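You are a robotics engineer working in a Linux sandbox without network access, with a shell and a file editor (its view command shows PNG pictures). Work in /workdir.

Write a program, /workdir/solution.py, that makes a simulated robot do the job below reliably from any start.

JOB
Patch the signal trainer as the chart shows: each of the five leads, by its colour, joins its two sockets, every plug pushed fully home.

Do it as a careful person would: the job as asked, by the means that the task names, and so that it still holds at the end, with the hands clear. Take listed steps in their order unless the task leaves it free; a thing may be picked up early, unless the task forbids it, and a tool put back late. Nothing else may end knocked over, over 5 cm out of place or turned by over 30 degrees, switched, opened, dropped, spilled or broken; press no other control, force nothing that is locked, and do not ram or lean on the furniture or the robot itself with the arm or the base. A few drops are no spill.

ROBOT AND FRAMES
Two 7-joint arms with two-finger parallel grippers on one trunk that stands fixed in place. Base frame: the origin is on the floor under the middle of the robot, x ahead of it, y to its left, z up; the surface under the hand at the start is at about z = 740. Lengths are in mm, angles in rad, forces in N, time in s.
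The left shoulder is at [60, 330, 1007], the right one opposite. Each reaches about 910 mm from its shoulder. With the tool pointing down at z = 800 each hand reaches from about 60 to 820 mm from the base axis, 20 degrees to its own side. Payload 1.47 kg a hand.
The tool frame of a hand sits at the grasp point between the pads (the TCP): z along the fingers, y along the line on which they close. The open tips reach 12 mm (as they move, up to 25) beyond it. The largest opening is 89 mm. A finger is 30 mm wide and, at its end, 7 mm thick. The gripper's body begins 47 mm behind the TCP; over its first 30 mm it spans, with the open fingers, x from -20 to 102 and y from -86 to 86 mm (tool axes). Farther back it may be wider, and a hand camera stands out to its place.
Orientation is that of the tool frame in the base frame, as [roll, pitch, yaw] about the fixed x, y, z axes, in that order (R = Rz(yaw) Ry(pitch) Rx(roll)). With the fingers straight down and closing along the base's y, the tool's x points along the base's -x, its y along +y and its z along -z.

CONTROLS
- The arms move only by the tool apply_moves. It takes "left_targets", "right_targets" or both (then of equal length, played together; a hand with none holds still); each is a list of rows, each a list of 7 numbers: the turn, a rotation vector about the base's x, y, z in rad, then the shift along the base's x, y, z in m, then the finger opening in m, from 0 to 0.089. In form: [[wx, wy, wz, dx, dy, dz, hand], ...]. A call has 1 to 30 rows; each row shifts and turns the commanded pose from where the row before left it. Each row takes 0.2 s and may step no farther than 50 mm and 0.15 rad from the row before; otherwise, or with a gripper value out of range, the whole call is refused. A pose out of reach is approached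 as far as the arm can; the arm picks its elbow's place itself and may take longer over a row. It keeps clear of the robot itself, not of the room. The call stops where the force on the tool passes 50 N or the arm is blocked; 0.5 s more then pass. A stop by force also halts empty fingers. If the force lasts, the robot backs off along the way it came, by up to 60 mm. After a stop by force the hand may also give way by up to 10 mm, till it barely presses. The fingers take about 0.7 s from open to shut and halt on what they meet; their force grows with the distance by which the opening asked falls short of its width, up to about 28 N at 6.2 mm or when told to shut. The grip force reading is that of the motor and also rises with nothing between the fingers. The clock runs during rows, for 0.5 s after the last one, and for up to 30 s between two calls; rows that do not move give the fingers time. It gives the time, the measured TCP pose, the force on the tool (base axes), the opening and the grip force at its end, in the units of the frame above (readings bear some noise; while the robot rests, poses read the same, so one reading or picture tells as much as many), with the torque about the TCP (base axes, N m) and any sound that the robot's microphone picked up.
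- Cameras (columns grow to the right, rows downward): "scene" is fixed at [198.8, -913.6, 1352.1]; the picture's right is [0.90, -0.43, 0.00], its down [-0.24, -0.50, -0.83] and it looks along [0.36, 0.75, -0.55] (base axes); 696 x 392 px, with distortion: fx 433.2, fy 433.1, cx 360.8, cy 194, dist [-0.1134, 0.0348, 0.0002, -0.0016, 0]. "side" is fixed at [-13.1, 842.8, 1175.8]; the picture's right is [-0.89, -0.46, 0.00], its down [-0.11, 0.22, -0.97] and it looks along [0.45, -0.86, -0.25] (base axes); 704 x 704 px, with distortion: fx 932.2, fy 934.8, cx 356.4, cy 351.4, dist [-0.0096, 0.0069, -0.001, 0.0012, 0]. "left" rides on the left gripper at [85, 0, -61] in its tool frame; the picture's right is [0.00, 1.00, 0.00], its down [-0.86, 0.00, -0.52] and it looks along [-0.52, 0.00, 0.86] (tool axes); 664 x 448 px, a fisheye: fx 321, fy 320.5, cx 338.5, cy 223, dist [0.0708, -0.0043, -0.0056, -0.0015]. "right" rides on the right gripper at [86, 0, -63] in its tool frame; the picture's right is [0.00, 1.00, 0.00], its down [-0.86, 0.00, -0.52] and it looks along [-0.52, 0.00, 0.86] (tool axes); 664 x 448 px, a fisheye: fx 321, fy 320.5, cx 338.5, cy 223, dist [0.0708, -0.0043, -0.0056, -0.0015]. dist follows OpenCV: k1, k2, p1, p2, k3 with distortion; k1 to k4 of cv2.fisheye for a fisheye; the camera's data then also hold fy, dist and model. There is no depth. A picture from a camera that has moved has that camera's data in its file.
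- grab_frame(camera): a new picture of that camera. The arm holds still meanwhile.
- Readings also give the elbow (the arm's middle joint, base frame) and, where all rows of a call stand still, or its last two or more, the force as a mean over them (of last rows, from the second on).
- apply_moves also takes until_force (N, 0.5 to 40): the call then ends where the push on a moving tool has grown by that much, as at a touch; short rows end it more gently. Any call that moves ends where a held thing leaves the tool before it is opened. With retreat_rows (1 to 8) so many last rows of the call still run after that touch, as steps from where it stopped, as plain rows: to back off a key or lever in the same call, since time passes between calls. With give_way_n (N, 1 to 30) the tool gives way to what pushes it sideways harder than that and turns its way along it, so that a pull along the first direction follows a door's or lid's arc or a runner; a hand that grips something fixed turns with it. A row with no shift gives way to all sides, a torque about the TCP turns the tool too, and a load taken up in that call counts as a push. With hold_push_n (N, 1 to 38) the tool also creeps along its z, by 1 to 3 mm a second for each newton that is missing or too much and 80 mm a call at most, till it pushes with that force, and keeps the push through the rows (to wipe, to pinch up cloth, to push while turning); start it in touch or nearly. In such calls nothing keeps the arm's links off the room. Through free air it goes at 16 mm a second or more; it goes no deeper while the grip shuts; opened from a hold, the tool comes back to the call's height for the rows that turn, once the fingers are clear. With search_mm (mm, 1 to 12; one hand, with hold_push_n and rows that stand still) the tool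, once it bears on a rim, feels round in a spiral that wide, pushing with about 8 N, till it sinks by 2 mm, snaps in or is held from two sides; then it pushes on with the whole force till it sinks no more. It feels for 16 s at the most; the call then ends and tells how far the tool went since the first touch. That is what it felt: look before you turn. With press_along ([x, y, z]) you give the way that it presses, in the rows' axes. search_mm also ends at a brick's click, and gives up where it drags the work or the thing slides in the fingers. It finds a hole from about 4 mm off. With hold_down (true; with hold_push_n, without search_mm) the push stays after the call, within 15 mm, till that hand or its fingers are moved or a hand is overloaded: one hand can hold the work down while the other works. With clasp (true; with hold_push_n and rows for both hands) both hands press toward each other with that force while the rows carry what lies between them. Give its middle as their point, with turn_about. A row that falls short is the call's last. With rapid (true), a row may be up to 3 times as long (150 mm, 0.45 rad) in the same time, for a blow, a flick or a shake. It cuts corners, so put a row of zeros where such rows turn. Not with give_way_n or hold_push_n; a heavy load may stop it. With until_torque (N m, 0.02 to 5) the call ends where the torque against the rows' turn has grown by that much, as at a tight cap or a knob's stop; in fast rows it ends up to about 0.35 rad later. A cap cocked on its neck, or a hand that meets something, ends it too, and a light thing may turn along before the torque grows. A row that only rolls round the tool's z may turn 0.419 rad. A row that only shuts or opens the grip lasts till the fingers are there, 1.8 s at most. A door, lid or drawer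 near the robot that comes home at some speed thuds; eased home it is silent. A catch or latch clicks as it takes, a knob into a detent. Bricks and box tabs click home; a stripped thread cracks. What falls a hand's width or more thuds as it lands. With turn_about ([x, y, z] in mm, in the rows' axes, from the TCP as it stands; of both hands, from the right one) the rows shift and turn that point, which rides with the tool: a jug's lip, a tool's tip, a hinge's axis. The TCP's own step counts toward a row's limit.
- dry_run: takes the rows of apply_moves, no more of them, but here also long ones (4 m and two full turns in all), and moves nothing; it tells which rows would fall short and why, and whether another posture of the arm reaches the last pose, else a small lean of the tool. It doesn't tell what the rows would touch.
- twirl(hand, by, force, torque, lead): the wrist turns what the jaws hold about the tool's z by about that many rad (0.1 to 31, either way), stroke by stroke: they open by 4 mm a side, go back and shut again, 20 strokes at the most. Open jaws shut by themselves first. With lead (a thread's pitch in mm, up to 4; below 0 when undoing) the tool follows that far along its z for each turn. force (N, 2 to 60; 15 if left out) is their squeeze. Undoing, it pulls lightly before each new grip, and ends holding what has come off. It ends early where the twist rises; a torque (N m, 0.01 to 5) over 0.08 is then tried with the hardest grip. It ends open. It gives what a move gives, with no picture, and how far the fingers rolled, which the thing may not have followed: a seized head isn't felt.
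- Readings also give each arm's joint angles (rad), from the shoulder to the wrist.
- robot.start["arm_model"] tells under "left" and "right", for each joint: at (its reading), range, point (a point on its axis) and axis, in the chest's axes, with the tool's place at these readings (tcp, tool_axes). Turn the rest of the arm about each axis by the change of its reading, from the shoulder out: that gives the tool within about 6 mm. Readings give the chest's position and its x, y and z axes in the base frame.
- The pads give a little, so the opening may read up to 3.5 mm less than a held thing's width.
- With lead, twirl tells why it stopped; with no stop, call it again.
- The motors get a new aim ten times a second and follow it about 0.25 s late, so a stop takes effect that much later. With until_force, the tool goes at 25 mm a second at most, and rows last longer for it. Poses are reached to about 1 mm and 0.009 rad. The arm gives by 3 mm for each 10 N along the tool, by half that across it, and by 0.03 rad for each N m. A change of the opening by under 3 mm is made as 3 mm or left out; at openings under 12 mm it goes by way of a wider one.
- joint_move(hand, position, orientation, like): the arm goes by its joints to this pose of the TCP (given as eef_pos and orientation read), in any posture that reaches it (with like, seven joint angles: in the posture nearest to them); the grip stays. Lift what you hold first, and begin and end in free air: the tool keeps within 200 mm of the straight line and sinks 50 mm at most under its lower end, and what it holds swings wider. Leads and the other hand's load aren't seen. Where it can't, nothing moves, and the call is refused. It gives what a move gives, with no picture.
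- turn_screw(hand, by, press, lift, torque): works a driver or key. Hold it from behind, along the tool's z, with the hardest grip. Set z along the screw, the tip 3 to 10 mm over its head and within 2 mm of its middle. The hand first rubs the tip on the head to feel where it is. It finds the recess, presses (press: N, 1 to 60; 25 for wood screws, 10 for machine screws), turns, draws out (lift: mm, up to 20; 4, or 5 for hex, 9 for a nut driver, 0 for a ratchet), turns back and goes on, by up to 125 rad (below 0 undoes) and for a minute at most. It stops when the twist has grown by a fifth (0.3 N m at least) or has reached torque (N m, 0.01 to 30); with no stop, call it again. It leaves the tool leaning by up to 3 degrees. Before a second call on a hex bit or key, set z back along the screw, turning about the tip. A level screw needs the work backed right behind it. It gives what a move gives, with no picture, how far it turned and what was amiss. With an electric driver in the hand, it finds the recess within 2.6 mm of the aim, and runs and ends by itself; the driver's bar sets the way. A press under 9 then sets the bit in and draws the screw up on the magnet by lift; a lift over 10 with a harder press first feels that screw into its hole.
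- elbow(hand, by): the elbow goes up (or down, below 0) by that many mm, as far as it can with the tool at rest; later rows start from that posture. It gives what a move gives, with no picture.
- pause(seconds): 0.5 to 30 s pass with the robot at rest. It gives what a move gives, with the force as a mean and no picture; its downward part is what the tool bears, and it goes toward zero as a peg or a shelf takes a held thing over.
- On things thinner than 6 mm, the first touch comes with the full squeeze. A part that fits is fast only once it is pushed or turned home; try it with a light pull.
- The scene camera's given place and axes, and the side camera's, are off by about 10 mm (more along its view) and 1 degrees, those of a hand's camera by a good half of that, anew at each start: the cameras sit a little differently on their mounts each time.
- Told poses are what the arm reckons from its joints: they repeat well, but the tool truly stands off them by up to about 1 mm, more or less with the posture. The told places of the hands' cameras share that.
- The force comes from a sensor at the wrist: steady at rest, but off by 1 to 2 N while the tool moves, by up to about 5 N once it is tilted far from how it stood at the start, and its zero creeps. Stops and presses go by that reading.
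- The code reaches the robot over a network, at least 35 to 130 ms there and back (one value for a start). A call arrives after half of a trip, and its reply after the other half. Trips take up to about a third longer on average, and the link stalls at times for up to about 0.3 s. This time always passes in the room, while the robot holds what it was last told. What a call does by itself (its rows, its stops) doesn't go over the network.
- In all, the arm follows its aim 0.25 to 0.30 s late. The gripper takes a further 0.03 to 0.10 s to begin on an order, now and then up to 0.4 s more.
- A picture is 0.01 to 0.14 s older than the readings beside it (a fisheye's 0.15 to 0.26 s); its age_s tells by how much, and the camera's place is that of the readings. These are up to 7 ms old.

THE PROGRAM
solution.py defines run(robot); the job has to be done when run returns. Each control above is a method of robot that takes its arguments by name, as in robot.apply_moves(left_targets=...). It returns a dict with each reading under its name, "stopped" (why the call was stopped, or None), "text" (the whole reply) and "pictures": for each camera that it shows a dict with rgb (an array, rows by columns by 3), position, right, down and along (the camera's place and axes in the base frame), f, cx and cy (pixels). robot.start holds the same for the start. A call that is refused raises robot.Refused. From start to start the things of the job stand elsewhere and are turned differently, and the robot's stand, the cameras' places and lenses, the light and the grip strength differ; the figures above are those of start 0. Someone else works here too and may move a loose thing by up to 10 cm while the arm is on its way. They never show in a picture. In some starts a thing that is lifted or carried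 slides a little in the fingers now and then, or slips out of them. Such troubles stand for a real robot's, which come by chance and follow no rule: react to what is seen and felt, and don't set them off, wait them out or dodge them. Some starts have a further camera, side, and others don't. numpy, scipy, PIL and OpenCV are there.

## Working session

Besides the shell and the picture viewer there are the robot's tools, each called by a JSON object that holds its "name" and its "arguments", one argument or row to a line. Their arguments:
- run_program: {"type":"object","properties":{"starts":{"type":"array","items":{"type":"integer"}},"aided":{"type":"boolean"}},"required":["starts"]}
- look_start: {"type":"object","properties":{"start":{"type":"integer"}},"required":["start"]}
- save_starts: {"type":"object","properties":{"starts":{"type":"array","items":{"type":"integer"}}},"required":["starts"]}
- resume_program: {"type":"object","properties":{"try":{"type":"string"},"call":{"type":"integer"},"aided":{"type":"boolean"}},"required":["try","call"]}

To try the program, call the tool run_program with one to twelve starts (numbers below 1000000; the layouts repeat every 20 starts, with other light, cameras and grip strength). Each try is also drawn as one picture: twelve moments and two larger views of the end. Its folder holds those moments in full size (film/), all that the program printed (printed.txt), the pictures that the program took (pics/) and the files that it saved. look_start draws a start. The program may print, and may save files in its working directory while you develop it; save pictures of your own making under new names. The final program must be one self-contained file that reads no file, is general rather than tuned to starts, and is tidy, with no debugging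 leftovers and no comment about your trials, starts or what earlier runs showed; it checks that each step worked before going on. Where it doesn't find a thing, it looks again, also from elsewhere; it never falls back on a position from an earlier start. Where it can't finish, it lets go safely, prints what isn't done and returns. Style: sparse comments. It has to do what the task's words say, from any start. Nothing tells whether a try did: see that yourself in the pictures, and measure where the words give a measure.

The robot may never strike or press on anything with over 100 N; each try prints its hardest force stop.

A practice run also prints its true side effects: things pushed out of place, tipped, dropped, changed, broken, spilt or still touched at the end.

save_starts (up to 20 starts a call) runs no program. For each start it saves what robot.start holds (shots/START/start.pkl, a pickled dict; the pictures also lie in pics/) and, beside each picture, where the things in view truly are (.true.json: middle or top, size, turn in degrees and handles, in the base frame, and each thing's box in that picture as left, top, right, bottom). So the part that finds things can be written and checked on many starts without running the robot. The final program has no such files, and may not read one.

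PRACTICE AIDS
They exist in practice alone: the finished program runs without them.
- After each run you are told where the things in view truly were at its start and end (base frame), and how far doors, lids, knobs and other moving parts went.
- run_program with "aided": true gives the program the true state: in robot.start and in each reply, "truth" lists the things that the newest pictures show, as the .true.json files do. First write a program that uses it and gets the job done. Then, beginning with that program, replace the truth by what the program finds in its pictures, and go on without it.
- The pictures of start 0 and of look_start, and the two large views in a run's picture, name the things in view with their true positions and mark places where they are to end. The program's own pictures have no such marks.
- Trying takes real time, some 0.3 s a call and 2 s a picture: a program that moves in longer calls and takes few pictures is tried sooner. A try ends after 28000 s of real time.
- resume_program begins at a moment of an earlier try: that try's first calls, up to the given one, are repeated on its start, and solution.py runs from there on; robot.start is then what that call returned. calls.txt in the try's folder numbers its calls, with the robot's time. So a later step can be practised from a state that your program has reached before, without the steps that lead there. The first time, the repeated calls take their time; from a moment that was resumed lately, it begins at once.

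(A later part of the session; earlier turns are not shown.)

```bash
cd /workdir; cat dev/body.py
```

```text
# ---------------------------------------------------------------- motion

class Arm:
    def __init__(self, robot, side):
        self.robot, self.side, self.snapped, self.wary = robot, side, False, False
        self.note(robot.start)
        self.opening, self.mount = min(self.width, 89.0), np.zeros(6)

    def note(self, reply):
        self.stopped, self.settled = reply['stopped'], False
        self.snapped |= 'snap' in reply['text']
        self.at = np.array(reply[self.side + '_eef_pos'])
        self.angles = list(reply[self.side + '_orientation'])
        self.axes = Rotation.from_euler('xyz', self.angles).as_matrix()
        self.joints = np.array(reply[self.side + '_joint angles'])
        self.elbow = np.array(reply[self.side + '_elbow'])
        self.width = reply[self.side + '_grip_width']
        self.force = np.array(reply.get(self.side + '_mean force', reply[self.side + '_wrist_force']))

    def holding(self):
        return self.opening == 0 and self.width > 11

    def row(self, turn=(0, 0, 0), shift=(0, 0, 0)):
        return [*map(float, turn), *(float(s) / 1000 for s in shift), float(self.opening) / 1000]

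    def play(self, rows, **options):
        """Tells whether all rows ran without a stop."""
        for i in range(0, len(rows), 30):
            self.note(self.robot.apply_moves(**{self.side + '_targets': rows[i:i + 30]}, **options))
            if self.stopped:
                return False
        self.settled = rows[-2:] == [self.row()] * 2
        return True

    def shift(self, by, step=40.0, rest=1, **options):
        count = max(1, int(np.ceil(np.linalg.norm(by) / step)))
        return self.play([self.row(shift=by / count)] * count + [self.row()] * rest, **options)

    def carry(self, rows):
        """Stops and gives way where a cord draws tight or something is in the way."""
        if self.play(rows, until_force=6):
            return True
        if np.linalg.norm(self.force) > 2.5:
            self.shift(15 * unit(self.force), until_force=6)
        return False

    def move(self, at, axes, spin=0.0, rest=2):
        """Goes straight to a pose; spin says which way round the hand turns about the vertical."""
        self.wary = self.opening == 0 or at[2] < TABLE + 100 or self.wary and not self.is_up()
        spun = Rotation.from_rotvec(spin * UP)
        rest_turn = (spun.inv() * Rotation.from_matrix(axes @ self.axes.T)).as_rotvec()
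        shift = at - self.at
        count = int(np.ceil(max(np.linalg.norm(shift) / 40, (abs(spin) + np.linalg.norm(rest_turn)) / 0.14, 1)))
        share = np.linspace(0, 1, count + 1)[:, None]
        path = Rotation.from_rotvec(share * spin * UP) * Rotation.from_rotvec(share * rest_turn)
        rows = [self.row(turn, shift / count) for turn in (path[1:] * path[:-1].inv()).as_rotvec()]
        go = self.carry if self.wary else self.play
        return go(rows + [self.row()] * rest) and self.is_near(at, axes, 4, 0.05)

    def is_up(self):
        return self.at[2] > TRAVEL_Z - 5

    def is_near(self, at, axes, distance, angle):
        return np.linalg.norm(at - self.at) < distance and np.abs(axes - self.axes).max() < angle

    def spin_to(self, at, yaw):
        """The turn toward yaw that keeps the last joint within its range, which a swing of the elbow widens."""
        azimuth, swing = bearing(at - SHOULDER), (31 if self.joints[6] < 0 else 12) * DEG
        joint = wrap(np.pi + azimuth - yaw)
        if joint * self.joints[6] < 0 and abs(joint) > np.pi - swing:
            joint += 2 * np.pi * np.sign(self.joints[6])
        rough = self.joints[6] - joint + azimuth - bearing(self.at - self.elbow)
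        return rough + wrap(yaw - bearing(-self.axes[:, 0]) - rough)

    def travel(self, at, axes):
        """Goes to a pose in free air, the other way round if the wrist runs out of turn."""
        for attempt in range(3):
            spin = self.spin_to(at, bearing(-axes[:, 0]))
            if attempt and abs(self.joints[6]) > 2.9 and spin * self.joints[6] < -0.1:
                spin -= 2 * np.pi * np.sign(spin)
            if self.move(at, axes, spin):
                return True
            if self.opening == 0 and not self.holding():
                break
        return False

    def rise(self, z=TRAVEL_Z):
        """Backs off along the fingers."""
        for _ in range(2 if self.opening == 0 else 5):
            if self.at[2] < z - 5:
                self.move(self.at + self.axes[:, 2] * (z - self.at[2]) / self.axes[2, 2], self.axes, rest=0)

    def unwind(self):
        """The first and third joint can wind up against each other until one meets its stop."""
        if np.abs(self.joints[[0, 2]]).max() > 1.3:
            like = [0.0, 0.0, 0.0, 2.0, 0.0, 1.4, float(self.joints[6])]
            with contextlib.suppress(self.robot.Refused):
                self.note(self.robot.joint_move(hand=self.side, position=self.at.tolist(), orientation=self.angles, like=like))

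    def grip(self, opening):
        self.opening = min(opening, 89.0)
        self.play([self.row()] * 3)

    def look(self):
        if not self.settled:
            self.play([self.row()] * 2)
        return View(self.robot.grab_frame(camera=self.side)['pictures'][self.side], self.mount)


class Grip:
    """A way to take a plug; only a square one holds it well enough to plug it in."""

    def __init__(self, plug, turn=0.0, lean=0.0, opening=24.0, back=8.0, lift=2.2, aside=0.0):
        self.plug, self.turn, self.opening = plug, turn, opening
        self.square = turn == 0 and abs(lean) < 9 * DEG
        # Leaning back keeps the gripper's body off the trainer's top edge.
        self.axes = tool_axes(plug.yaw + turn, 0 if turn else 4 * DEG, lean)
        sunk = (PLUG_HALF - lift - (opening / 2 + 7) * abs(np.sin(lean))) / np.cos(lean)
        self.at = plug.place([-back, aside, 0]) - (FINGERTIP - sunk) * self.axes[:, 2]
        self.above = self.at + self.axes[:, 2] * (TRAVEL_Z - self.at[2]) / self.axes[2, 2]

    def hand(self):
        """Points on the fingers, their knuckles, the gripper's body and the camera."""
        inner, across = self.opening / 2, np.linspace(-15, 15, 5)
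        half = np.vstack([lattice(across, [inner, inner + 7], np.linspace(FINGERTIP, 10, 4)),
                          lattice(across, [inner, inner + 14], np.linspace(10, -25, 6)),
                          lattice(across, np.linspace(40, inner + 51, 6), [-47, -65, -85]),
                          lattice(np.linspace(-20, 102, 13), np.linspace(0, 40, 5), [-47, -65, -85])])
        return self.at + np.vstack([half, half * [1, -1, 1]]) @ self.axes.T

    def gap(self, boxes):
        hand = self.hand()
        return min(box.gap(hand) for box in boxes)

    def cord_in_the_way(self, view):
        """Whether a cord lies where the fingers come down or close."""
        marks = lattice(np.arange(-16, 17), np.arange(-7.5 - self.opening / 2, self.opening / 2 + 8), [0])
        points, beside = at_height(self.at, TABLE + 2) + marks @ self.plug.axes.T, np.abs(marks[:, 1]) > 10
        return sum((view.sample(view.share(c), points)[beside | (c != self.plug.colour)] > 0.6).sum() for c in CHART) > 10


def reachable(at, axes):
    wrist = at - 247 * axes[:, 2] - SHOULDER
    return np.hypot(np.hypot(*wrist[:2]) - 76, wrist[2]) < 640


def first_clear(grips, boxes):
    """The first grip within reach that keeps off the boxes, of which the first is the trainer."""
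    return next((g for g in grips if g.gap(boxes[:1]) > 3 and g.gap(boxes) > 1 and reachable(g.at, g.axes)), None)


# ---------------------------------------------------------------- the job

class Job:
    def __init__(self, robot):
        self.robot, self.arm = robot, Arm(robot, 'right')
        self.panel = self.labels = self.overview = None
        self.filled, self.home = set(), set()
        self.lying, self.mistaken, self.barred, self.queue = [], [], [], []
        self.tries = dict.fromkeys(CHART, 0)

    # ---- looking

    def facing(self, turn=0.0, pitch=0.0, roll=0.0):
        """The hand toward the panel, turned and rolled toward the side where the wrist has room."""
        side = np.sign(self.arm.joints[6])
        return tool_axes(self.panel.yaw + side * turn * DEG, pitch * DEG, side * roll * DEG)

    def look_from(self, at, pitch=0.0):
        arm = self.arm
        arm.rise()
        arm.travel(at, tool_axes(bearing(at - SHOULDER) + np.sign(arm.joints[6]) * 12 * DEG, pitch * DEG))
        return arm.look()

    def spot_panel(self):
        found = find_panel(self.arm.look())
        for x, y in ((400, -280), (450, -120), (420, -450), (300, -280)):
            found = found or find_panel(self.look_from(np.array([x, y, TABLE + 320])))
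        self.panel = found and found[0]
        return bool(found)

    def calibrate(self):
        """Finds the panel and the camera's true mount from five views of the sockets."""
        if not self.spot_panel():
            return False
        arm, side, sightings = self.arm, np.sign(self.arm.joints[6]), []
        for along, before, z, *angles in ((-60, 130, 220, 25, 0, 0), (-100, 90, 120, 25, 20, 0), (-20, 90, 120, 25, 15, 20),
                                          (-20, 90, 120, 35, 0, -20), (-170, 120, 160, 80, 0, 0)):
            arm.move(self.panel.point(side * along, before, TABLE + z), self.facing(*angles), rest=3)
            view = arm.look()
            found = find_panel(view)
            if found:
                sightings.append((view, found[1]))
        if len(sightings) < 4:
            return False
        mount, panel, _ = fit_mount(sightings, arm.mount, self.panel)
        sightings = [(view, find_holes(view, panel, range(12), 2)) for view, _ in sightings]
        mount, panel, misfit = fit_mount(sightings, mount, panel)
        if misfit > 0.7 or sum(len(seen) for _, seen in sightings) < 30:
            return False
        arm.mount, self.panel = mount, panel
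        self.labels = learn_labels([view for view, _ in sightings], panel)
        return True

    def track_panel(self, view):
        """Corrects the panel's pose by its labels and empty sockets; returns those that were seen."""
        seen = find_labels(view, self.panel, self.labels)
        if len(seen) >= 3:
            self.panel = fit_panel(view, self.panel, seen)
            seen = find_labels(view, self.panel, self.labels)
        seen.update(find_holes(view, self.panel, set(range(12)) - self.filled, 2.5 if len(seen) >= 3 else 4))
        self.panel = fit_panel(view, self.panel, seen)
        return seen

    def shifted(self, view):
        """The panel at its new place if the trainer was shifted, else None."""
        in_place = len(find_labels(view, self.panel, self.labels)) >= 3
        return None if in_place else follow_panel(view, self.panel, self.filled)

    def seated(self):
        return [self.panel.seated(k) for k in self.filled]

    def missing(self, colour):
        return [k for k in CHART[colour] if k not in self.filled]

    def plausible(self, plug):
        def apart(others):
            return [np.linalg.norm(p.at - plug.at) for p in others if p.colour == plug.colour]

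        return all(d < LEAD_SPAN + 20 for d in apart(self.seated())) and sum(d < 15 for d in apart(self.mistaken)) < 2

    def survey(self):
        """Finds the loose plugs, from further places while some are missing."""
        found = []
        for i, (along, before, z) in enumerate(((0, 125, 300), (170, 150, 220), (-170, 150, 220), (0, 260, 200))):
            view = self.look_from(self.panel.point(along, before, TABLE + z), -15)
            if i == 0:
                self.arm.unwind()
                self.overview = view
            self.panel = self.shifted(view) or self.panel
            self.track_panel(view)
            for colour in filter(self.missing, CHART):
                found += find_plugs(view, colour, self.panel.point(0, 170, 0), 400, self.panel, self.seated())
            self.lying = []
            for plug in sorted(filter(self.plausible, found), key=lambda p: -p.score):
                mates = [p for p in self.lying if p.colour == plug.colour]
                if len(mates) < len(self.missing(plug.colour)) and all(np.linalg.norm(p.at - plug.at) > 15 for p in mates):
                    self.lying.append(plug)
            if sum(p.score > 0.65 for p in self.lying) == 10 - len(self.filled):
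                break

    # ---- planning

    def shuts_in(self, colour):
        """Whether finishing this lead would lay its loop over another lead's loose plug near the panel."""
        left, right = (self.panel.along(self.panel.sockets[k]) for k in CHART[colour])
        return len(self.missing(colour)) == 1 and any(
            p.colour != colour and self.panel.before(p.at) < 100 and right - 45 < self.panel.along(p.at) < left + 80
            for p in self.lying)

    def choose(self):
        """The next plug and its socket; the leads take turns as they first lay, from the panel outward."""
        def order(colour):
            return self.tries[colour] // 5, self.shuts_in(colour), len(self.missing(colour)), self.queue.index(colour)

        for plug in sorted(self.lying, key=lambda p: self.panel.before(p.at)):
            if plug.colour not in self.queue:
                self.queue.append(plug.colour)
        colour = min({p.colour for p in self.lying}, key=order)
        # The wrist turns the right-hand plug the short way; that one goes first, so the loose end isn't twisted.
        plug = min((p for p in self.lying if p.colour == colour), key=lambda p: self.panel.along(p.at))
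        return plug, max(self.missing(colour))

    def others(self, plug):
        return [p for p in self.lying + self.seated() if np.linalg.norm(p.at - plug.at) > 9]

    def other_end(self, plug):
        return next((p.at for p in self.others(plug) if p.colour == plug.colour), None)

    def obstacles(self, plug):
        return [self.panel.box()] + [p.box() for p in self.others(plug)]

    def plan(self, plug):
        """The best grip on a plug that clears the trainer and the other plugs, or None."""
        away = np.sign(plug.axes[:, 1] @ self.panel.inward) * DEG
        grips = [Grip(plug, lean=lean * away, opening=opening, lift=2.2 - lean / 10)
                 for lean in (0, 4, 8) for opening in (24, 20)]
        grips = [grip for grip in grips if not grip.cord_in_the_way(plug.view)]
        grips += [Grip(plug, turn, 0, opening, back, 4.8) for turn, back in ((0, 8), (np.pi, 4)) for opening in (24, 20)]
        grips += [Grip(plug, 0, lean * away, 22, 2, 1.1) for lean in (12, 16, 20)]
        grips += [Grip(plug, turn * DEG, 0, 54, 6, 8.5, -np.sign(turn) * aside)
                  for aside in (0, 6, 12, 16) for turn in (90, -90, 80, -80, 100, -100)]
        return first_clear(grips, self.obstacles(plug))

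    def free_spot(self, grip):
        """A bare place close by where the plug can be taken squarely, if possible not beyond a plugged-in cord."""
        def roomy(spot):
            # Its cord may swivel the plug once it is let go.
            grips = [Grip(Plug(spot.colour, spot.at, spot.yaw + swivel * DEG)) for swivel in (-30, 0, 30)]
            return all(g.gap(boxes) > 8 for g in grips + [Grip(spot, grip.turn)])

        plug = grip.plug
        view, end, boxes = self.overview, self.other_end(plug), self.obstacles(plug)
        bare = np.maximum(view.share('table'), cv2.dilate(view.share(plug.colour), np.ones((5, 5))))
        footprint = lattice(np.arange(-32, 33, 2), np.arange(-21, 22, 1.5), [-PLUG_HALF])
        shifts = lattice(np.arange(-200, 201, 8), np.arange(-200, 201, 8), [0])
        ways, costs = plug.at + shifts[:, None] * np.linspace(0.15, 1, 100)[:, None], np.linalg.norm(shifts, axis=1)
        for colour in {p.colour for p in self.seated()} - {plug.colour}:
            costs += 100 * (view.sample(view.share(colour), ways).max(1) > 0.5)
        turns = np.arange(-180, 180, 30)
        for option in np.argsort(np.hypot(costs[:, None], 0.8 * turns), None):
            i, j = divmod(option, len(turns))
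            spot = Plug(plug.colour, plug.at + shifts[i], plug.yaw + turns[j] * DEG)
            inside = 75 < self.panel.before(spot.at) < 250 and self.panel.along(spot.at) > -200
            if (inside and (end is None or np.linalg.norm(spot.at - end) < LEAD_SPAN - 40)
                    and all(np.linalg.norm(spot.at - at) > 50 for at in self.barred)
                    and view.sample(bare, spot.place(footprint)).mean() > 0.995 and roomy(spot)):
                return spot
        return Plug(plug.colour, self.panel.point(0, 200, TABLE + PLUG_HALF), self.panel.yaw)

    def socket_axes(self, k):
        """The hand square to the panel, rolled where that is needed to reach the socket."""
        poses = [Grip(self.panel.seated(k), lean=roll * DEG) for roll in range(0, 21, 4)]
        return next((g for g in poses if reachable(g.at, g.axes)), poses[-1]).axes

    # ---- handling

    def aim(self, plug):
        """Goes over a plug and measures it from there; returns it and a grip for it, each or None."""
        arm, grip = self.arm, self.plan(plug) or Grip(plug)
        for _ in range(3):
            arm.opening = grip.opening
            arm.travel(grip.above, grip.axes)
            found = find_plugs(arm.look(), plug.colour, plug.at, 40, self.panel, self.seated())
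            if not found:
                self.mistaken.append(plug)
                return None, None
            self.lying = [p for p in self.lying if p is not plug]
            plug = min(found, key=lambda p: np.linalg.norm(p.at - plug.at))
            self.lying.append(plug)
            grip = self.plan(plug)
            if grip is None or arm.is_near(grip.above, grip.axes, 15, 0.2):
                break
        return plug, grip

    def take(self, grip):
        """Feels its way down and closes the fingers; tells whether they hold something."""
        arm, down = self.arm, grip.axes[:, 2]
        arm.opening, near = grip.opening, grip.at - 16 * down
        if not (arm.travel(grip.above, grip.axes) and arm.move(near, grip.axes, rest=1)):
            return False
        arm.move(near, grip.axes, rest=0)
        if not arm.shift(grip.at - arm.at, step=2.5, until_force=2.5):
            if arm.at[2] > grip.at[2] + 5:
                return False
            arm.shift(-down)
        arm.grip(0)
        if grip.square and arm.width > 18.2:
            # A cord is caught beside the plug.
            arm.grip(grip.opening)
            arm.shift(-3.5 * down)
            arm.grip(0)
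            grip.square = arm.width < 18.2
        raised = np.clip((arm.width - 14.4) / 2, 0, 1.6) * UP
        grip.held, grip.tip = (grip.plug.place([[0, 0, 0], [PLUG_TIP, 0, 0]]) + raised - arm.at) @ arm.axes * [1, 0, 1]
        return arm.holding()

    def lift(self, plug):
        """Rises to travelling height, a little toward the lead's other end so that the cord stays slack."""
        arm, end = self.arm, self.other_end(plug)
        arm.rise(TRAVEL_Z - 55)
        if end is not None and arm.holding():
            slack = 35 * unit(at_height(end - arm.at, 0))
            slack -= max(0, slack @ self.panel.inward) * self.panel.inward
            arm.move(at_height(arm.at + slack, TRAVEL_Z), arm.axes, rest=0)
        arm.rise()
        return arm.holding()

    def set_down(self, grip):
        """Lays the held plug on a free spot, or back where it lay if it can't get there."""
        arm, spot = self.arm, self.free_spot(grip)
        axes = Grip(spot, grip.turn).axes
        at = at_height(spot.at - axes @ grip.held, TABLE + FINGERTIP + 2)
        arm.rise()
        # Where a cord holds the hand down, it goes low and so keeps that cord slack.
        z = TRAVEL_Z if arm.is_up() else at[2] + 25
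        arm.move(at_height(arm.at, z), arm.axes, rest=0)
        if not arm.travel(at_height(at, z), axes) and arm.holding():
            self.barred.append(spot.at)
            at, axes = grip.at, grip.axes
            arm.travel(at + axes[:, 2] * (z - at[2]) / axes[2, 2], axes)
        if arm.holding():
            arm.move(at - 25 * axes[:, 2], axes, rest=0)
            arm.shift(at - arm.at, step=3, until_force=2.5)

    def let_go(self):
        self.arm.grip(max(24.0, self.arm.width + 8) if self.arm.opening == 0 else self.arm.opening)
        self.arm.rise()
        self.arm.opening = 24.0

    def drag(self, pieces, pull, view):
        """Pinches the first free piece of a cord and draws it along itself, into the open part of the table."""
        arm, panel = self.arm, self.panel
        grips = sorted((Grip(piece, back=0, lift=1.1) for piece in pieces), key=lambda g: g.cord_in_the_way(view))
        grip = first_clear(grips, [panel.box()] + [p.box() for p in self.lying + self.seated()])
        if grip is None:
            return False
        self.take(grip)
        if arm.opening == 0 and arm.width > 1.5:
            goal = grip.plug.place([pull, 0, 0])
            along, before = np.clip([panel.along(goal), panel.before(goal)], [-190, 140], [220, 250])
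            arm.move(arm.at + 25 * UP, arm.axes, rest=0)
            arm.move(panel.point(along, before, arm.at[2]), arm.axes)
        self.let_go()
        return True

    def haul_in(self, seated):
        """Pulls at the cord of a lead whose loose plug is nowhere to be seen."""
        self.tries[seated.colour] += 1
        return self.drag(trace_cord(self.overview, seated, 340)[:11:-1], 90, self.overview)

    def tip(self, grip):
        return self.arm.at + self.arm.axes @ grip.tip

    def depth(self, grip):
        return -self.panel.before(self.tip(grip))

    def line_up(self, grip, k):
        """Brings the pin of the held plug just before socket k; tells whether it got there."""
        arm = self.arm

        def target(gap):
            return at_height(self.panel.sockets[k] - gap * self.panel.inward, SOCKET_Z)

        def pose(gap):
            axes = self.socket_axes(k)
            return target(gap) - axes @ grip.tip, axes

        at, axes = pose(22)
        if not arm.travel(at_height(at, TRAVEL_Z), axes) or self.shifted(arm.look()) or not arm.move(at, axes, rest=3):
            return False
        view = arm.look()
        if not (arm.holding() and self.track_panel(view) and arm.move(*pose(7), rest=3)):
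            return False
        self.track_panel(arm.look())
        for _ in range(3):
            error = target(3) - self.tip(grip)
            if np.linalg.norm(error) > 0.4:
                arm.shift(error)
        return arm.holding()

    def enter(self, grip):
        """Slides the pin into the socket, feeling round for it if the pin meets the rim."""
        arm, inward = self.arm, self.panel.inward
        if not arm.shift(10 * inward, step=1.5, until_force=7) and self.depth(grip) < 4:
            arm.play([arm.row()] * 3, hold_push_n=9, search_mm=5, press_along=inward.tolist())
        return arm.holding() and self.depth(grip) > 3.5

    def push_home(self, grip, unloaded):
        """Pushes in stages, giving way sideways, till two stages after the plug has snapped in."""
        arm, inward = self.arm, self.panel.inward
        # Twisted to and fro, a tight plug goes in at a force that doesn't shift the trainer.
        twist = [arm.row(turn=sign * 8 * DEG * inward) for sign in (1, -1, -1, 1)]
        arm.shift(np.clip(PIN_LENGTH - 3.5 - self.depth(grip), 1, 10) * inward, step=2.5)
        stages, relief = 26, np.zeros(3)
        while True:
            load = arm.force - unloaded
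            push = -load @ inward
            stages = min(stages, 2) if arm.snapped else stages
            if not stages or push > (19 if arm.snapped else 26) or self.depth(grip) > PIN_LENGTH + 7 or not arm.holding():
                break
            ahead = 1.7 if arm.snapped or push < 12 else 0.7
            aside = np.clip((load + push * inward) / 4, -1.2, 1.2)
            rows = [arm.row(shift=ahead * inward + aside), *(twist if push > 8 else []), arm.row(), arm.row()]
            arm.play(rows, turn_about=(arm.axes @ grip.held).tolist())
            stages, relief = stages - 1, relief + aside
        arm.shift(min(0, 1 - push) / 2.5 * inward - 0.7 * relief)

    def insert(self, grip, k):
        """Leaves the held plug in socket k, or else on the table."""
        arm = self.arm
        if self.line_up(grip, k):
            unloaded, arm.snapped = arm.force, False
            if self.enter(grip):
                self.push_home(grip, unloaded)
            if arm.snapped or self.depth(grip) > 8:
                self.let_go()
                return self.secure(k, arm.snapped)
            arm.shift(-(self.depth(grip) + 20) * self.panel.inward, step=4)
        if arm.holding():
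            self.set_down(grip)
        self.let_go()

    def secure(self, k, snapped):
        """Pushes the plug in socket k again unless it was heard to snap in and is seen to be home."""
        arm = self.arm
        self.filled.add(k)
        self.home.discard(k)
        for pushes_left in 2, 1, 0:
            view = arm.look()
            self.track_panel(view)
            proud = standing_proud(view, self.panel, k)
            if (snapped or not pushes_left) and proud is not None and proud < PROUD:
                self.home.add(k)
            if k in self.home or not pushes_left:
                return
            lean = np.arcsin(self.socket_axes(k)[2, 1])
            grip = Grip(self.panel.seated(k, max(proud or 0, 0)), lean=lean, lift=1.5 - 19 * lean)
            unloaded, arm.snapped = arm.force, False
            if self.take(grip):
                self.push_home(grip, unloaded)
            elif arm.opening == 0:
                self.filled.discard(k)
            snapped |= arm.snapped
            self.let_go()
            if k not in self.filled:
                return

    def patch_one(self, plug, k):
        self.tries[plug.colour] += 1
        plug, grip = self.aim(plug)
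        taken = grip and self.take(grip)
        if taken and self.lift(plug):
            if grip.square and self.arm.is_up():
                return self.insert(grip, k)
            self.set_down(grip)
        self.let_go()
        if plug and not taken:
            self.drag(trace_cord(plug.view, plug, 190)[2:], -60, plug.view)

    def inspect(self):
        """Looks at all ten sockets from close by and sees to any plug that isn't home."""
        for group in (1, 2), (4, 5, 6), (7, 8, 9), (10, 11):
            middle = self.panel.sockets[list(group)].mean(0)
            view = self.look_from(at_height(middle - 40 * self.panel.inward, TRAVEL_Z))
            self.track_panel(view)
            for k, proud in [(k, standing_proud(view, self.panel, k)) for k in group]:
                if k in self.filled if proud is None else proud >= PROUD or k not in self.home:
                    self.arm.travel(Grip(self.panel.seated(k)).above, self.socket_axes(k))
                    self.secure(k, k in self.home)

    def work(self):
        Arm(self.robot, 'left').move(np.array([380.0, 330.0, 1130.0]), tool_axes(45 * DEG), rest=0)
        if not any(self.calibrate() for _ in range(3)):
            print('The panel of the trainer was not found.')
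            return
        self.arm.opening = 24.0
        for _ in range(3):
            while len(self.filled) < 10 and sum(self.tries.values()) < MOST_TRIES:
                self.survey()
                if self.lying:
                    self.patch_one(*self.choose())
                elif not any(self.haul_in(plug) for plug in self.seated() if self.missing(plug.colour)):
                    break
            self.inspect()
            if len(self.filled) == 10 or sum(self.tries.values()) >= MOST_TRIES:
                break
        self.look_from(self.panel.point(0, 200, TABLE + 280))


def run(robot):
    job = Job(robot)
    try:
        job.work()
    except robot.Refused as refusal:
        print(f'A move was refused: {refusal}')
        job.let_go()
    for colour, sockets in CHART.items():
        if not job.home.issuperset(sockets):
            print(f'Not done: the {colour} lead is not plugged home at both ends.')
```

```bash
cd /workdir; cat dev/build.sh; cat dev/tail.py; ./dev/build.sh; diff <(head -n $(wc -l < dev/main.py) solution.py) dev/main.py && echo same; ls runs | tail -30
```

```text
#!/bin/bash
# build.sh [experiment.py]
cd /workdir; cat dev/head.py dev/body.py > dev/main.py; cat dev/main.py dev/tail.py $1 > solution.py; python3 -m py_compile solution.py


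# ---- development logging
import pickle as _pk, time as _tm, traceback as _tb
np.set_printoptions(precision=1, suppress=True, legacy='1.25', linewidth=200)
_G = [None]; _F = None; _LOG = []; _J = [None]; _N = [0]; _DEPTH = [0]
def _P(*a): print('  ' * _DEPTH[0], *a, file=_F, flush=True)
def _s(x):
    if isinstance(x, Plug): return f'{x.colour}{x.at}@{np.degrees(x.yaw):.0f}/{x.score:.2f}'
    if isinstance(x, Grip): return f'Grip(sq={x.square},turn={np.degrees(x.turn):.0f},lean={np.degrees(np.arccos(min(1,-x.axes[2,2]))):.0f},w={x.opening},z={x.at[2]:.1f},held={getattr(x,"held",None)})'
    if isinstance(x, list) and len(x) > 10: return f'[{len(x)}]'
    if isinstance(x, (list, tuple)): return '[' + ', '.join(map(_s, x)) + ']'
    if isinstance(x, dict): return str(list(x))
    if isinstance(x, (View, Job, Panel)): return ''
    if isinstance(x, float): return f'{x:.2f}'
    return str(x)
def _wrap(f, name, enter):
    def g(*a, **k):
        if enter: _P('>', name, *map(_s, a)); _DEPTH[0] += 1
        t = _tm.process_time()
        if name == 'take': _G[0] = a[1]
        try: r = f(*a, **k)
        finally: _DEPTH[0] -= enter
        j = _J[0]; extra = ''
        if name in ('calibrate', 'track_panel') and j.panel: extra = f'{j.panel.middle} {np.degrees(j.panel.yaw):.2f} ' + (f'{j.arm.mount[:3]}' if name == 'calibrate' else '')
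        if name == 'survey': extra = _s(j.lying)
        if name == 'take': extra = _s(a[1])
        if name == 'push_home': extra = str(j.arm.snapped)
        if name == 'fit_mount': r_ = r[2]
        else: r_ = r
        _P('<', name, *([] if enter else map(_s, a[-1:] if name == 'standing_proud' else [])), '=', _s(r_), extra, f'cpu{_tm.process_time()-t:.1f}' if _tm.process_time()-t > 2 else '')
        return r
    return g
class _Spy:
    def __init__(s, r): s.r = r; s.start = r.start; s.Refused = r.Refused
    def __getattr__(s, name):
        def call(**k):
            try: r = getattr(s.r, name)(**k)
            except s.Refused as e: _P('REFUSED', name, str(e)[:300]); raise
            _N[0] += 1; j = _J[0]
            if name == 'grab_frame':
                a = j.arm; tag = [f.name for f in _tb.extract_stack() if f.name in vars(Job) and f.name != 'look_from'][-1]
                p = dict(r['pictures'][k['camera']]); p['rgb'] = cv2.imencode('.png', p['rgb'])[1]
                _LOG.append(dict(call=_N[0], tag=tag, pic=p, at=a.at, axes=a.axes, width=a.width, mount=a.mount, truth=r.get('truth'), filled=set(j.filled), panel=j.panel and (j.panel.middle, j.panel.yaw), grip=_G[0] and (_G[0].plug.colour, getattr(_G[0], 'held', None))))
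                _P(f'#{_N[0]} PIC {len(_LOG)-1} {tag}')
            elif name != 'dry_run':
                side = 'left' if 'left_targets' in k else 'right'
                text = [l for l in r['text'].split('\n') if not l.startswith(('left', 'right', 'chest', 'time', 'done')) and l.strip()]
                o = {x: y for x, y in k.items() if not x.endswith('targets') and x not in ('turn_about', 'press_along', 'position', 'orientation', 'like')}
                _P(f'#{_N[0]} t{r["time_s"]:.0f} {side[0]} n{len(k.get(side+"_targets",[]))}', np.array(r[side+'_eef_pos']), 'F', np.array(r.get(side+'_mean force', r[side+'_wrist_force'])), 'w', r[side+'_grip_width'], 'J', np.array(r[side+'_joint angles'])[[0,2,6]], o or '', ' | '.join(text)[:260])
            return r
        return call
for _n in _ENTER if '_ENTER' in globals() else 'calibrate survey aim take set_down insert patch_one inspect secure line_up enter push_home drag haul_in'.split():
    if hasattr(Job, _n): setattr(Job, _n, _wrap(getattr(Job, _n), _n, 1))
for _n in 'track_panel plan free_spot choose'.split():
    if hasattr(Job, _n): setattr(Job, _n, _wrap(getattr(Job, _n), _n, 0))
for _n in 'fit_mount standing_proud pose_in_hand'.split():
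    if _n in globals(): globals()[_n] = _wrap(globals()[_n], _n, 0)
def run(robot):
    global _F, MOST_TRIES
    MOST_TRIES = 17
    _F = open('log.txt', 'w'); _J[0] = j = Job(_Spy(robot))
    try: (_experiment if '_experiment' in globals() else Job.work)(j)
    except Exception: _P(_tb.format_exc()); print('EXCEPTION', _tb.format_exc()[-300:])
    finally: _pk.dump(_LOG, open('log.pkl', 'wb')); _P('END', j.home, j.tries); print(len(j.home), list(j.tries.values()))
same
022_start229
022_start230
022_start231
022_start232
022_start234
022_start235
023_start222
024_start224
025_start240
025_start243
025_start247
025_start253
025_start256
025_start257
025_start258
025_start259
026_start240
027_start240
028_start260
028_start261
028_start262
028_start263
028_start264
028_start266
028_start269
028_start271
028_start273
028_start276
028_start278
028_start279
```

{"name": "run_program", "arguments": {
  "starts": [299,280,291,286,298,293,283,296]
}}

```text
start 299: the program ran to its end; ended at 892 s after 428 calls; force stops 0; side effects: none; picture: runs/029_start299/film.png
truly, at the start (base frame, mm): red patch lead middle [511.0, -122.0, 743.0]; red patch plug middle [516.0, 66.0, 747.0], turned -5.0 degrees; red patch plug middle [505.0, -310.0, 747.0], turned 178.0 degrees; blue patch lead middle [520.0, -265.0, 743.0]; blue patch plug middle [525.0, -77.0, 747.0], turned -173.0 degrees; blue patch plug middle [516.0, -453.0, 747.0], turned -10.0 degrees; yellow patch lead middle [373.0, -230.0, 743.0]; yellow patch plug middle [373.0, -42.0, 747.0], turned -19.0 degrees; yellow patch plug middle [373.0, -418.0, 747.0], turned -165.0 degrees; green patch lead middle [428.0, -221.0, 743.0]; green patch plug middle [430.0, -33.0, 747.0], turned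 179.0 degrees; green patch plug middle [427.0, -409.0, 747.0], turned 5.0 degrees; white patch lead middle [321.0, -213.0, 743.0]; white patch plug middle [306.0, -26.0, 747.0], turned 9.0 degrees; white patch plug middle [334.0, -401.0, 747.0], turned 178.0 degrees; iron yoke middle [459.0, 100.0, 753.0], turned -90.0 degrees
truly, at the end (base frame, mm): red patch lead middle [495.0, -141.0, 762.0]; red patch plug middle [550.0, -47.0, 786.0], turned -83.0 degrees; red patch plug middle [576.0, -256.0, 786.0], turned 98.0 degrees; blue patch lead middle [525.0, -172.0, 763.0]; blue patch plug middle [554.0, -82.0, 786.0], turned -76.0 degrees; blue patch plug middle [581.0, -290.0, 786.0], turned 102.0 degrees; yellow patch lead middle [465.0, -182.0, 765.0]; yellow patch plug middle [563.0, -151.0, 786.0], turned 81.0 degrees; yellow patch plug middle [568.0, -186.0, 786.0], turned 158.0 degrees; green patch lead middle [482.0, -284.0, 763.0]; green patch plug middle [572.0, -221.0, 786.0], turned -29.0 degrees; green patch plug middle [586.0, -325.0, 786.0], turned 166.0 degrees; white patch lead middle [491.0, -388.0, 765.0]; white patch plug middle [590.0, -360.0, 786.0], turned -68.0 degrees; white patch plug middle [594.0, -395.0, 786.0], turned 124.0 degrees; signal trainer middle [634.0, -195.0, 795.0], turned -83.0 degrees
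10 [3, 4, 2, 2, 2]

start 280: the program ran to its end; ended at 748 s after 376 calls; force stops 0; side effects: none; picture: runs/029_start280/film.png
truly, at the start (base frame, mm): red patch lead middle [484.0, -252.0, 743.0]; red patch plug middle [478.0, -64.0, 747.0], turned -32.0 degrees; red patch plug middle [499.0, -438.0, 747.0], turned -147.0 degrees; blue patch lead middle [503.0, -242.0, 744.0]; blue patch plug middle [512.0, -63.0, 747.0], turned -151.0 degrees; blue patch plug middle [463.0, -417.0, 747.0], turned -122.0 degrees; yellow patch lead middle [390.0, -176.0, 743.0]; yellow patch plug middle [415.0, 11.0, 747.0], turned 4.0 degrees; yellow patch plug middle [366.0, -362.0, 747.0], turned 155.0 degrees; green patch lead middle [408.0, -276.0, 743.0]; green patch plug middle [420.0, -89.0, 747.0], turned 138.0 degrees; green patch plug middle [401.0, -464.0, 747.0], turned 33.0 degrees; white patch lead middle [320.0, -231.0, 743.0]; white patch plug middle [330.0, -44.0, 747.0], turned 2.0 degrees; white patch plug middle [310.0, -419.0, 747.0], turned 171.0 degrees; brass thumb nut middle [369.0, 18.0, 747.0], turned -90.0 degrees
truly, at the end (base frame, mm): red patch lead middle [512.0, -211.0, 764.0]; red patch plug middle [547.0, -123.0, 786.0], turned -79.0 degrees; red patch plug middle [573.0, -331.0, 786.0], turned 100.0 degrees; blue patch lead middle [517.0, -252.0, 764.0]; blue patch plug middle [552.0, -157.0, 786.0], turned -81.0 degrees; blue patch plug middle [577.0, -366.0, 786.0], turned 100.0 degrees; yellow patch lead middle [461.0, -255.0, 765.0]; yellow patch plug middle [560.0, -227.0, 786.0], turned -59.0 degrees; yellow patch plug middle [564.0, -262.0, 786.0], turned 147.0 degrees; green patch lead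 middle [478.0, -359.0, 763.0]; green patch plug middle [569.0, -296.0, 786.0], turned -42.0 degrees; green patch plug middle [581.0, -401.0, 786.0], turned 108.0 degrees; white patch lead middle [486.0, -462.0, 765.0]; white patch plug middle [585.0, -435.0, 786.0], turned -149.0 degrees; white patch plug middle [590.0, -470.0, 786.0], turned 163.0 degrees; signal trainer middle [631.0, -271.0, 795.0], turned -83.0 degrees
10 [2, 3, 2, 2, 2]

start 291: the program ran to its end; ended at 781 s after 402 calls; force stops 0; side effects: none; picture: runs/029_start291/film.png
truly, at the start (base frame, mm): red patch lead middle [619.0, -186.0, 743.0]; red patch plug middle [633.0, 2.0, 747.0], turned -7.0 degrees; red patch plug middle [604.0, -373.0, 747.0], turned 175.0 degrees; blue patch lead middle [571.0, -203.0, 743.0]; blue patch plug middle [586.0, -16.0, 747.0], turned -176.0 degrees; blue patch plug middle [555.0, -390.0, 747.0], turned -13.0 degrees; yellow patch lead middle [467.0, -226.0, 743.0]; yellow patch plug middle [467.0, -38.0, 747.0], turned 3.0 degrees; yellow patch plug middle [467.0, -414.0, 747.0], turned 174.0 degrees; green patch lead middle [519.0, -221.0, 743.0]; green patch plug middle [526.0, -33.0, 747.0], turned 177.0 degrees; green patch plug middle [513.0, -409.0, 747.0], turned 3.0 degrees; white patch lead middle [404.0, -189.0, 743.0]; white patch plug middle [406.0, -1.0, 747.0], turned 4.0 degrees; white patch plug middle [400.0, -377.0, 747.0], turned 173.0 degrees; brass thumb nut middle [469.0, 68.0, 747.0], turned -90.0 degrees
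truly, at the end (base frame, mm): red patch lead middle [588.0, -130.0, 762.0]; red patch plug middle [680.0, -33.0, 786.0], turned 71.0 degrees; red patch plug middle [665.0, -242.0, 786.0], turned 155.0 degrees; blue patch lead middle [586.0, -166.0, 763.0]; blue patch plug middle [678.0, -68.0, 786.0], turned -20.0 degrees; blue patch plug middle [662.0, -277.0, 786.0], turned -127.0 degrees; yellow patch lead middle [568.0, -151.0, 770.0]; yellow patch plug middle [672.0, -137.0, 786.0], turned -94.0 degrees; yellow patch plug middle [670.0, -172.0, 786.0], turned 138.0 degrees; green patch lead middle [583.0, -223.0, 771.0]; green patch plug middle [667.0, -207.0, 786.0], turned -84.0 degrees; green patch plug middle [659.0, -311.0, 786.0], turned 90.0 degrees; white patch lead middle [554.0, -355.0, 765.0]; white patch plug middle [657.0, -347.0, 786.0], turned -112.0 degrees; white patch plug middle [654.0, -382.0, 786.0], turned 119.0 degrees; signal trainer middle [733.0, -195.0, 795.0], turned -94.0 degrees
10 [4, 2, 2, 2, 2]

start 286: the program ran to its end; ended at 776 s after 385 calls; force stops 0; side effects: none; picture: runs/029_start286/film.png
truly, at the start (base frame, mm): red patch lead middle [535.0, -203.0, 743.0]; red patch plug middle [537.0, -15.0, 747.0], turned -4.0 degrees; red patch plug middle [533.0, -391.0, 747.0], turned 179.0 degrees; blue patch lead middle [493.0, -194.0, 743.0]; blue patch plug middle [490.0, -6.0, 747.0], turned -170.0 degrees; blue patch plug middle [497.0, -382.0, 747.0], turned -7.0 degrees; yellow patch lead middle [421.0, -182.0, 743.0]; yellow patch plug middle [417.0, 6.0, 747.0], turned 4.0 degrees; yellow patch plug middle [425.0, -370.0, 747.0], turned 175.0 degrees; green patch lead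 middle [460.0, -230.0, 743.0]; green patch plug middle [460.0, -42.0, 747.0], turned -156.0 degrees; green patch plug middle [460.0, -418.0, 747.0], turned -20.0 degrees; white patch lead middle [379.0, -211.0, 743.0]; white patch plug middle [364.0, -24.0, 747.0], turned 9.0 degrees; white patch plug middle [393.0, -399.0, 747.0], turned 178.0 degrees; brass thumb nut middle [419.0, 68.0, 747.0], turned -90.0 degrees
truly, at the end (base frame, mm): red patch lead middle [516.0, -152.0, 766.0]; red patch plug middle [620.0, -64.0, 786.0], turned 60.0 degrees; red patch plug middle [582.0, -271.0, 786.0], turned -141.0 degrees; blue patch lead middle [554.0, -179.0, 765.0]; blue patch plug middle [614.0, -99.0, 786.0], turned -98.0 degrees; blue patch plug middle [576.0, -305.0, 786.0], turned 83.0 degrees; yellow patch lead middle [499.0, -163.0, 765.0]; yellow patch plug middle [601.0, -168.0, 786.0], turned 46.0 degrees; yellow patch plug middle [595.0, -202.0, 786.0], turned -138.0 degrees; green patch lead middle [508.0, -243.0, 766.0]; green patch plug middle [589.0, -236.0, 786.0], turned -26.0 degrees; green patch plug middle [570.0, -340.0, 786.0], turned 91.0 degrees; white patch lead middle [461.0, -371.0, 765.0]; white patch plug middle [564.0, -374.0, 786.0], turned -74.0 degrees; white patch plug middle [557.0, -409.0, 786.0], turned -124.0 degrees; signal trainer middle [656.0, -231.0, 795.0], turned -100.0 degrees
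10 [3, 2, 2, 2, 2]

start 298: the program ran to its end; ended at 836 s after 404 calls; force stops 0; side effects: none; picture: runs/029_start298/film.png
truly, at the start (base frame, mm): red patch lead middle [503.0, -264.0, 743.0]; red patch plug middle [507.0, -76.0, 747.0], turned -4.0 degrees; red patch plug middle [499.0, -452.0, 747.0], turned 178.0 degrees; blue patch lead middle [545.0, -169.0, 743.0]; blue patch plug middle [528.0, 19.0, 747.0], turned -166.0 degrees; blue patch plug middle [563.0, -356.0, 747.0], turned -3.0 degrees; yellow patch lead middle [458.0, -203.0, 743.0]; yellow patch plug middle [450.0, -15.0, 747.0], turned 6.0 degrees; yellow patch plug middle [466.0, -391.0, 747.0], turned 176.0 degrees; green patch lead middle [423.0, -226.0, 743.0]; green patch plug middle [416.0, -39.0, 747.0], turned -179.0 degrees; green patch plug middle [430.0, -414.0, 747.0], turned 8.0 degrees; white patch lead middle [321.0, -223.0, 743.0]; white patch plug middle [326.0, -35.0, 747.0], turned 3.0 degrees; white patch plug middle [315.0, -411.0, 747.0], turned 172.0 degrees; brass thumb nut middle [369.0, 68.0, 747.0], turned -90.0 degrees
truly, at the end (base frame, mm): red patch lead middle [540.0, -135.0, 765.0]; red patch plug middle [581.0, -48.0, 786.0], turned 143.0 degrees; red patch plug middle [591.0, -258.0, 786.0], turned 107.0 degrees; blue patch lead middle [553.0, -170.0, 762.0]; blue patch plug middle [582.0, -83.0, 786.0], turned -79.0 degrees; blue patch plug middle [592.0, -293.0, 786.0], turned 102.0 degrees; yellow patch lead middle [493.0, -186.0, 763.0]; yellow patch plug middle [586.0, -153.0, 786.0], turned -88.0 degrees; yellow patch plug middle [587.0, -188.0, 786.0], turned 94.0 degrees; green patch lead middle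 [494.0, -283.0, 763.0]; green patch plug middle [589.0, -223.0, 786.0], turned 2.0 degrees; green patch plug middle [594.0, -328.0, 786.0], turned 104.0 degrees; white patch lead middle [494.0, -383.0, 765.0]; white patch plug middle [595.0, -363.0, 786.0], turned 20.0 degrees; white patch plug middle [597.0, -398.0, 786.0], turned 147.0 degrees; signal trainer middle [653.0, -203.0, 795.0], turned -87.0 degrees
10 [2, 4, 2, 2, 2]

start 293: the program ran to its end; ended at 852 s after 422 calls; force stops 0; side effects: none; picture: runs/029_start293/film.png
truly, at the start (base frame, mm): red patch lead middle [505.0, -269.0, 744.0]; red patch plug middle [561.0, -92.0, 747.0], turned -39.0 degrees; red patch plug middle [491.0, -454.0, 747.0], turned 173.0 degrees; blue patch lead middle [468.0, -171.0, 744.0]; blue patch plug middle [506.0, 12.0, 747.0], turned -161.0 degrees; blue patch plug middle [451.0, -359.0, 747.0], turned 32.0 degrees; yellow patch lead middle [373.0, -230.0, 743.0]; yellow patch plug middle [373.0, -42.0, 747.0], turned -19.0 degrees; yellow patch plug middle [373.0, -418.0, 747.0], turned -165.0 degrees; green patch lead middle [495.0, -175.0, 743.0]; green patch plug middle [468.0, 9.0, 747.0], turned -142.0 degrees; green patch plug middle [528.0, -359.0, 747.0], turned -13.0 degrees; white patch lead middle [305.0, -164.0, 743.0]; white patch plug middle [304.0, 24.0, 747.0], turned 5.0 degrees; white patch plug middle [305.0, -352.0, 747.0], turned 174.0 degrees; brass thumb nut middle [369.0, 68.0, 747.0], turned -90.0 degrees
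truly, at the end (base frame, mm): red patch lead middle [535.0, -128.0, 767.0]; red patch plug middle [565.0, -41.0, 786.0], turned -84.0 degrees; red patch plug middle [563.0, -251.0, 786.0], turned 96.0 degrees; blue patch lead middle [526.0, -165.0, 761.0]; blue patch plug middle [565.0, -76.0, 786.0], turned 83.0 degrees; blue patch plug middle [563.0, -286.0, 786.0], turned 144.0 degrees; yellow patch lead middle [463.0, -163.0, 765.0]; yellow patch plug middle [564.0, -146.0, 786.0], turned -138.0 degrees; yellow patch plug middle [564.0, -181.0, 786.0], turned 110.0 degrees; green patch lead middle [496.0, -235.0, 758.0]; green patch plug middle [563.0, -216.0, 786.0], turned -90.0 degrees; green patch plug middle [563.0, -321.0, 786.0], turned -95.0 degrees; white patch lead middle [460.0, -370.0, 765.0]; white patch plug middle [562.0, -356.0, 786.0], turned -87.0 degrees; white patch plug middle [562.0, -391.0, 786.0], turned 137.0 degrees; signal trainer middle [629.0, -199.0, 795.0], turned -91.0 degrees
10 [3, 2, 2, 3, 3]

start 283: the program ran to its end; ended at 751 s after 378 calls; force stops 0; side effects: none; picture: runs/029_start283/film.png
truly, at the start (base frame, mm): red patch lead middle [625.0, -148.0, 743.0]; red patch plug middle [665.0, 36.0, 747.0], turned -9.0 degrees; red patch plug middle [584.0, -331.0, 747.0], turned 0.0 degrees; blue patch lead middle [572.0, -251.0, 743.0]; blue patch plug middle [564.0, -63.0, 747.0], turned 109.0 degrees; blue patch plug middle [582.0, -439.0, 747.0], turned 92.0 degrees; yellow patch lead middle [453.0, -132.0, 743.0]; yellow patch plug middle [424.0, 54.0, 747.0], turned 12.0 degrees; yellow patch plug middle [480.0, -317.0, 747.0], turned -177.0 degrees; green patch lead middle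 [506.0, -212.0, 743.0]; green patch plug middle [508.0, -24.0, 747.0], turned 178.0 degrees; green patch plug middle [504.0, -400.0, 747.0], turned 5.0 degrees; white patch lead middle [411.0, -218.0, 743.0]; white patch plug middle [419.0, -30.0, 747.0], turned 2.0 degrees; white patch plug middle [403.0, -406.0, 747.0], turned 172.0 degrees; brass thumb nut middle [469.0, 68.0, 747.0], turned -90.0 degrees
truly, at the end (base frame, mm): red patch lead middle [612.0, -175.0, 763.0]; red patch plug middle [651.0, -87.0, 786.0], turned -81.0 degrees; red patch plug middle [670.0, -296.0, 786.0], turned 99.0 degrees; blue patch lead middle [626.0, -214.0, 765.0]; blue patch plug middle [655.0, -122.0, 786.0], turned -80.0 degrees; blue patch plug middle [673.0, -331.0, 786.0], turned 98.0 degrees; yellow patch lead middle [561.0, -218.0, 765.0]; yellow patch plug middle [661.0, -191.0, 786.0], turned 75.0 degrees; yellow patch plug middle [664.0, -226.0, 786.0], turned 148.0 degrees; green patch lead middle [574.0, -320.0, 763.0]; green patch plug middle [667.0, -261.0, 786.0], turned 2.0 degrees; green patch plug middle [676.0, -366.0, 786.0], turned 120.0 degrees; white patch lead middle [579.0, -424.0, 765.0]; white patch plug middle [679.0, -401.0, 786.0], turned -45.0 degrees; white patch plug middle [682.0, -436.0, 786.0], turned 162.0 degrees; signal trainer middle [730.0, -238.0, 795.0], turned -85.0 degrees
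10 [3, 2, 2, 2, 2]

start 296: the program ran to its end; ended at 914 s after 450 calls; force stops 0; side effects: none; picture: runs/029_start296/film.png
truly, at the start (base frame, mm): red patch lead middle [567.0, -284.0, 743.0]; red patch plug middle [598.0, -99.0, 747.0], turned -25.0 degrees; red patch plug middle [538.0, -470.0, 747.0], turned 179.0 degrees; blue patch lead middle [585.0, -362.0, 743.0]; blue patch plug middle [641.0, -184.0, 747.0], turned 84.0 degrees; blue patch plug middle [555.0, -548.0, 747.0], turned 40.0 degrees; yellow patch lead middle [423.0, -330.0, 743.0]; yellow patch plug middle [423.0, -142.0, 747.0], turned -19.0 degrees; yellow patch plug middle [423.0, -518.0, 747.0], turned -165.0 degrees; green patch lead middle [485.0, -317.0, 743.0]; green patch plug middle [500.0, -130.0, 747.0], turned 175.0 degrees; green patch plug middle [471.0, -505.0, 747.0], turned 1.0 degrees; white patch lead middle [381.0, -327.0, 743.0]; white patch plug middle [385.0, -139.0, 747.0], turned 3.0 degrees; white patch plug middle [375.0, -515.0, 747.0], turned 172.0 degrees; brass thumb nut middle [419.0, -32.0, 747.0], turned -90.0 degrees
truly, at the end (base frame, mm): red patch lead middle [595.0, -284.0, 775.0]; red patch plug middle [645.0, -199.0, 786.0], turned 1.0 degrees; red patch plug middle [634.0, -409.0, 786.0], turned 97.0 degrees; blue patch lead middle [553.0, -336.0, 765.0]; blue patch plug middle [643.0, -234.0, 786.0], turned -102.0 degrees; blue patch plug middle [632.0, -444.0, 786.0], turned 97.0 degrees; yellow patch lead middle [536.0, -321.0, 765.0]; yellow patch plug middle [640.0, -304.0, 786.0], turned 10.0 degrees; yellow patch plug middle [638.0, -339.0, 786.0], turned -136.0 degrees; green patch lead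 middle [535.0, -420.0, 763.0]; green patch plug middle [636.0, -374.0, 786.0], turned 68.0 degrees; green patch plug middle [630.0, -479.0, 786.0], turned 106.0 degrees; white patch lead middle [525.0, -524.0, 765.0]; white patch plug middle [628.0, -514.0, 786.0], turned 64.0 degrees; white patch plug middle [626.0, -549.0, 786.0], turned 161.0 degrees; signal trainer middle [702.0, -360.0, 795.0], turned -93.0 degrees
10 [2, 8, 2, 2, 2]
```

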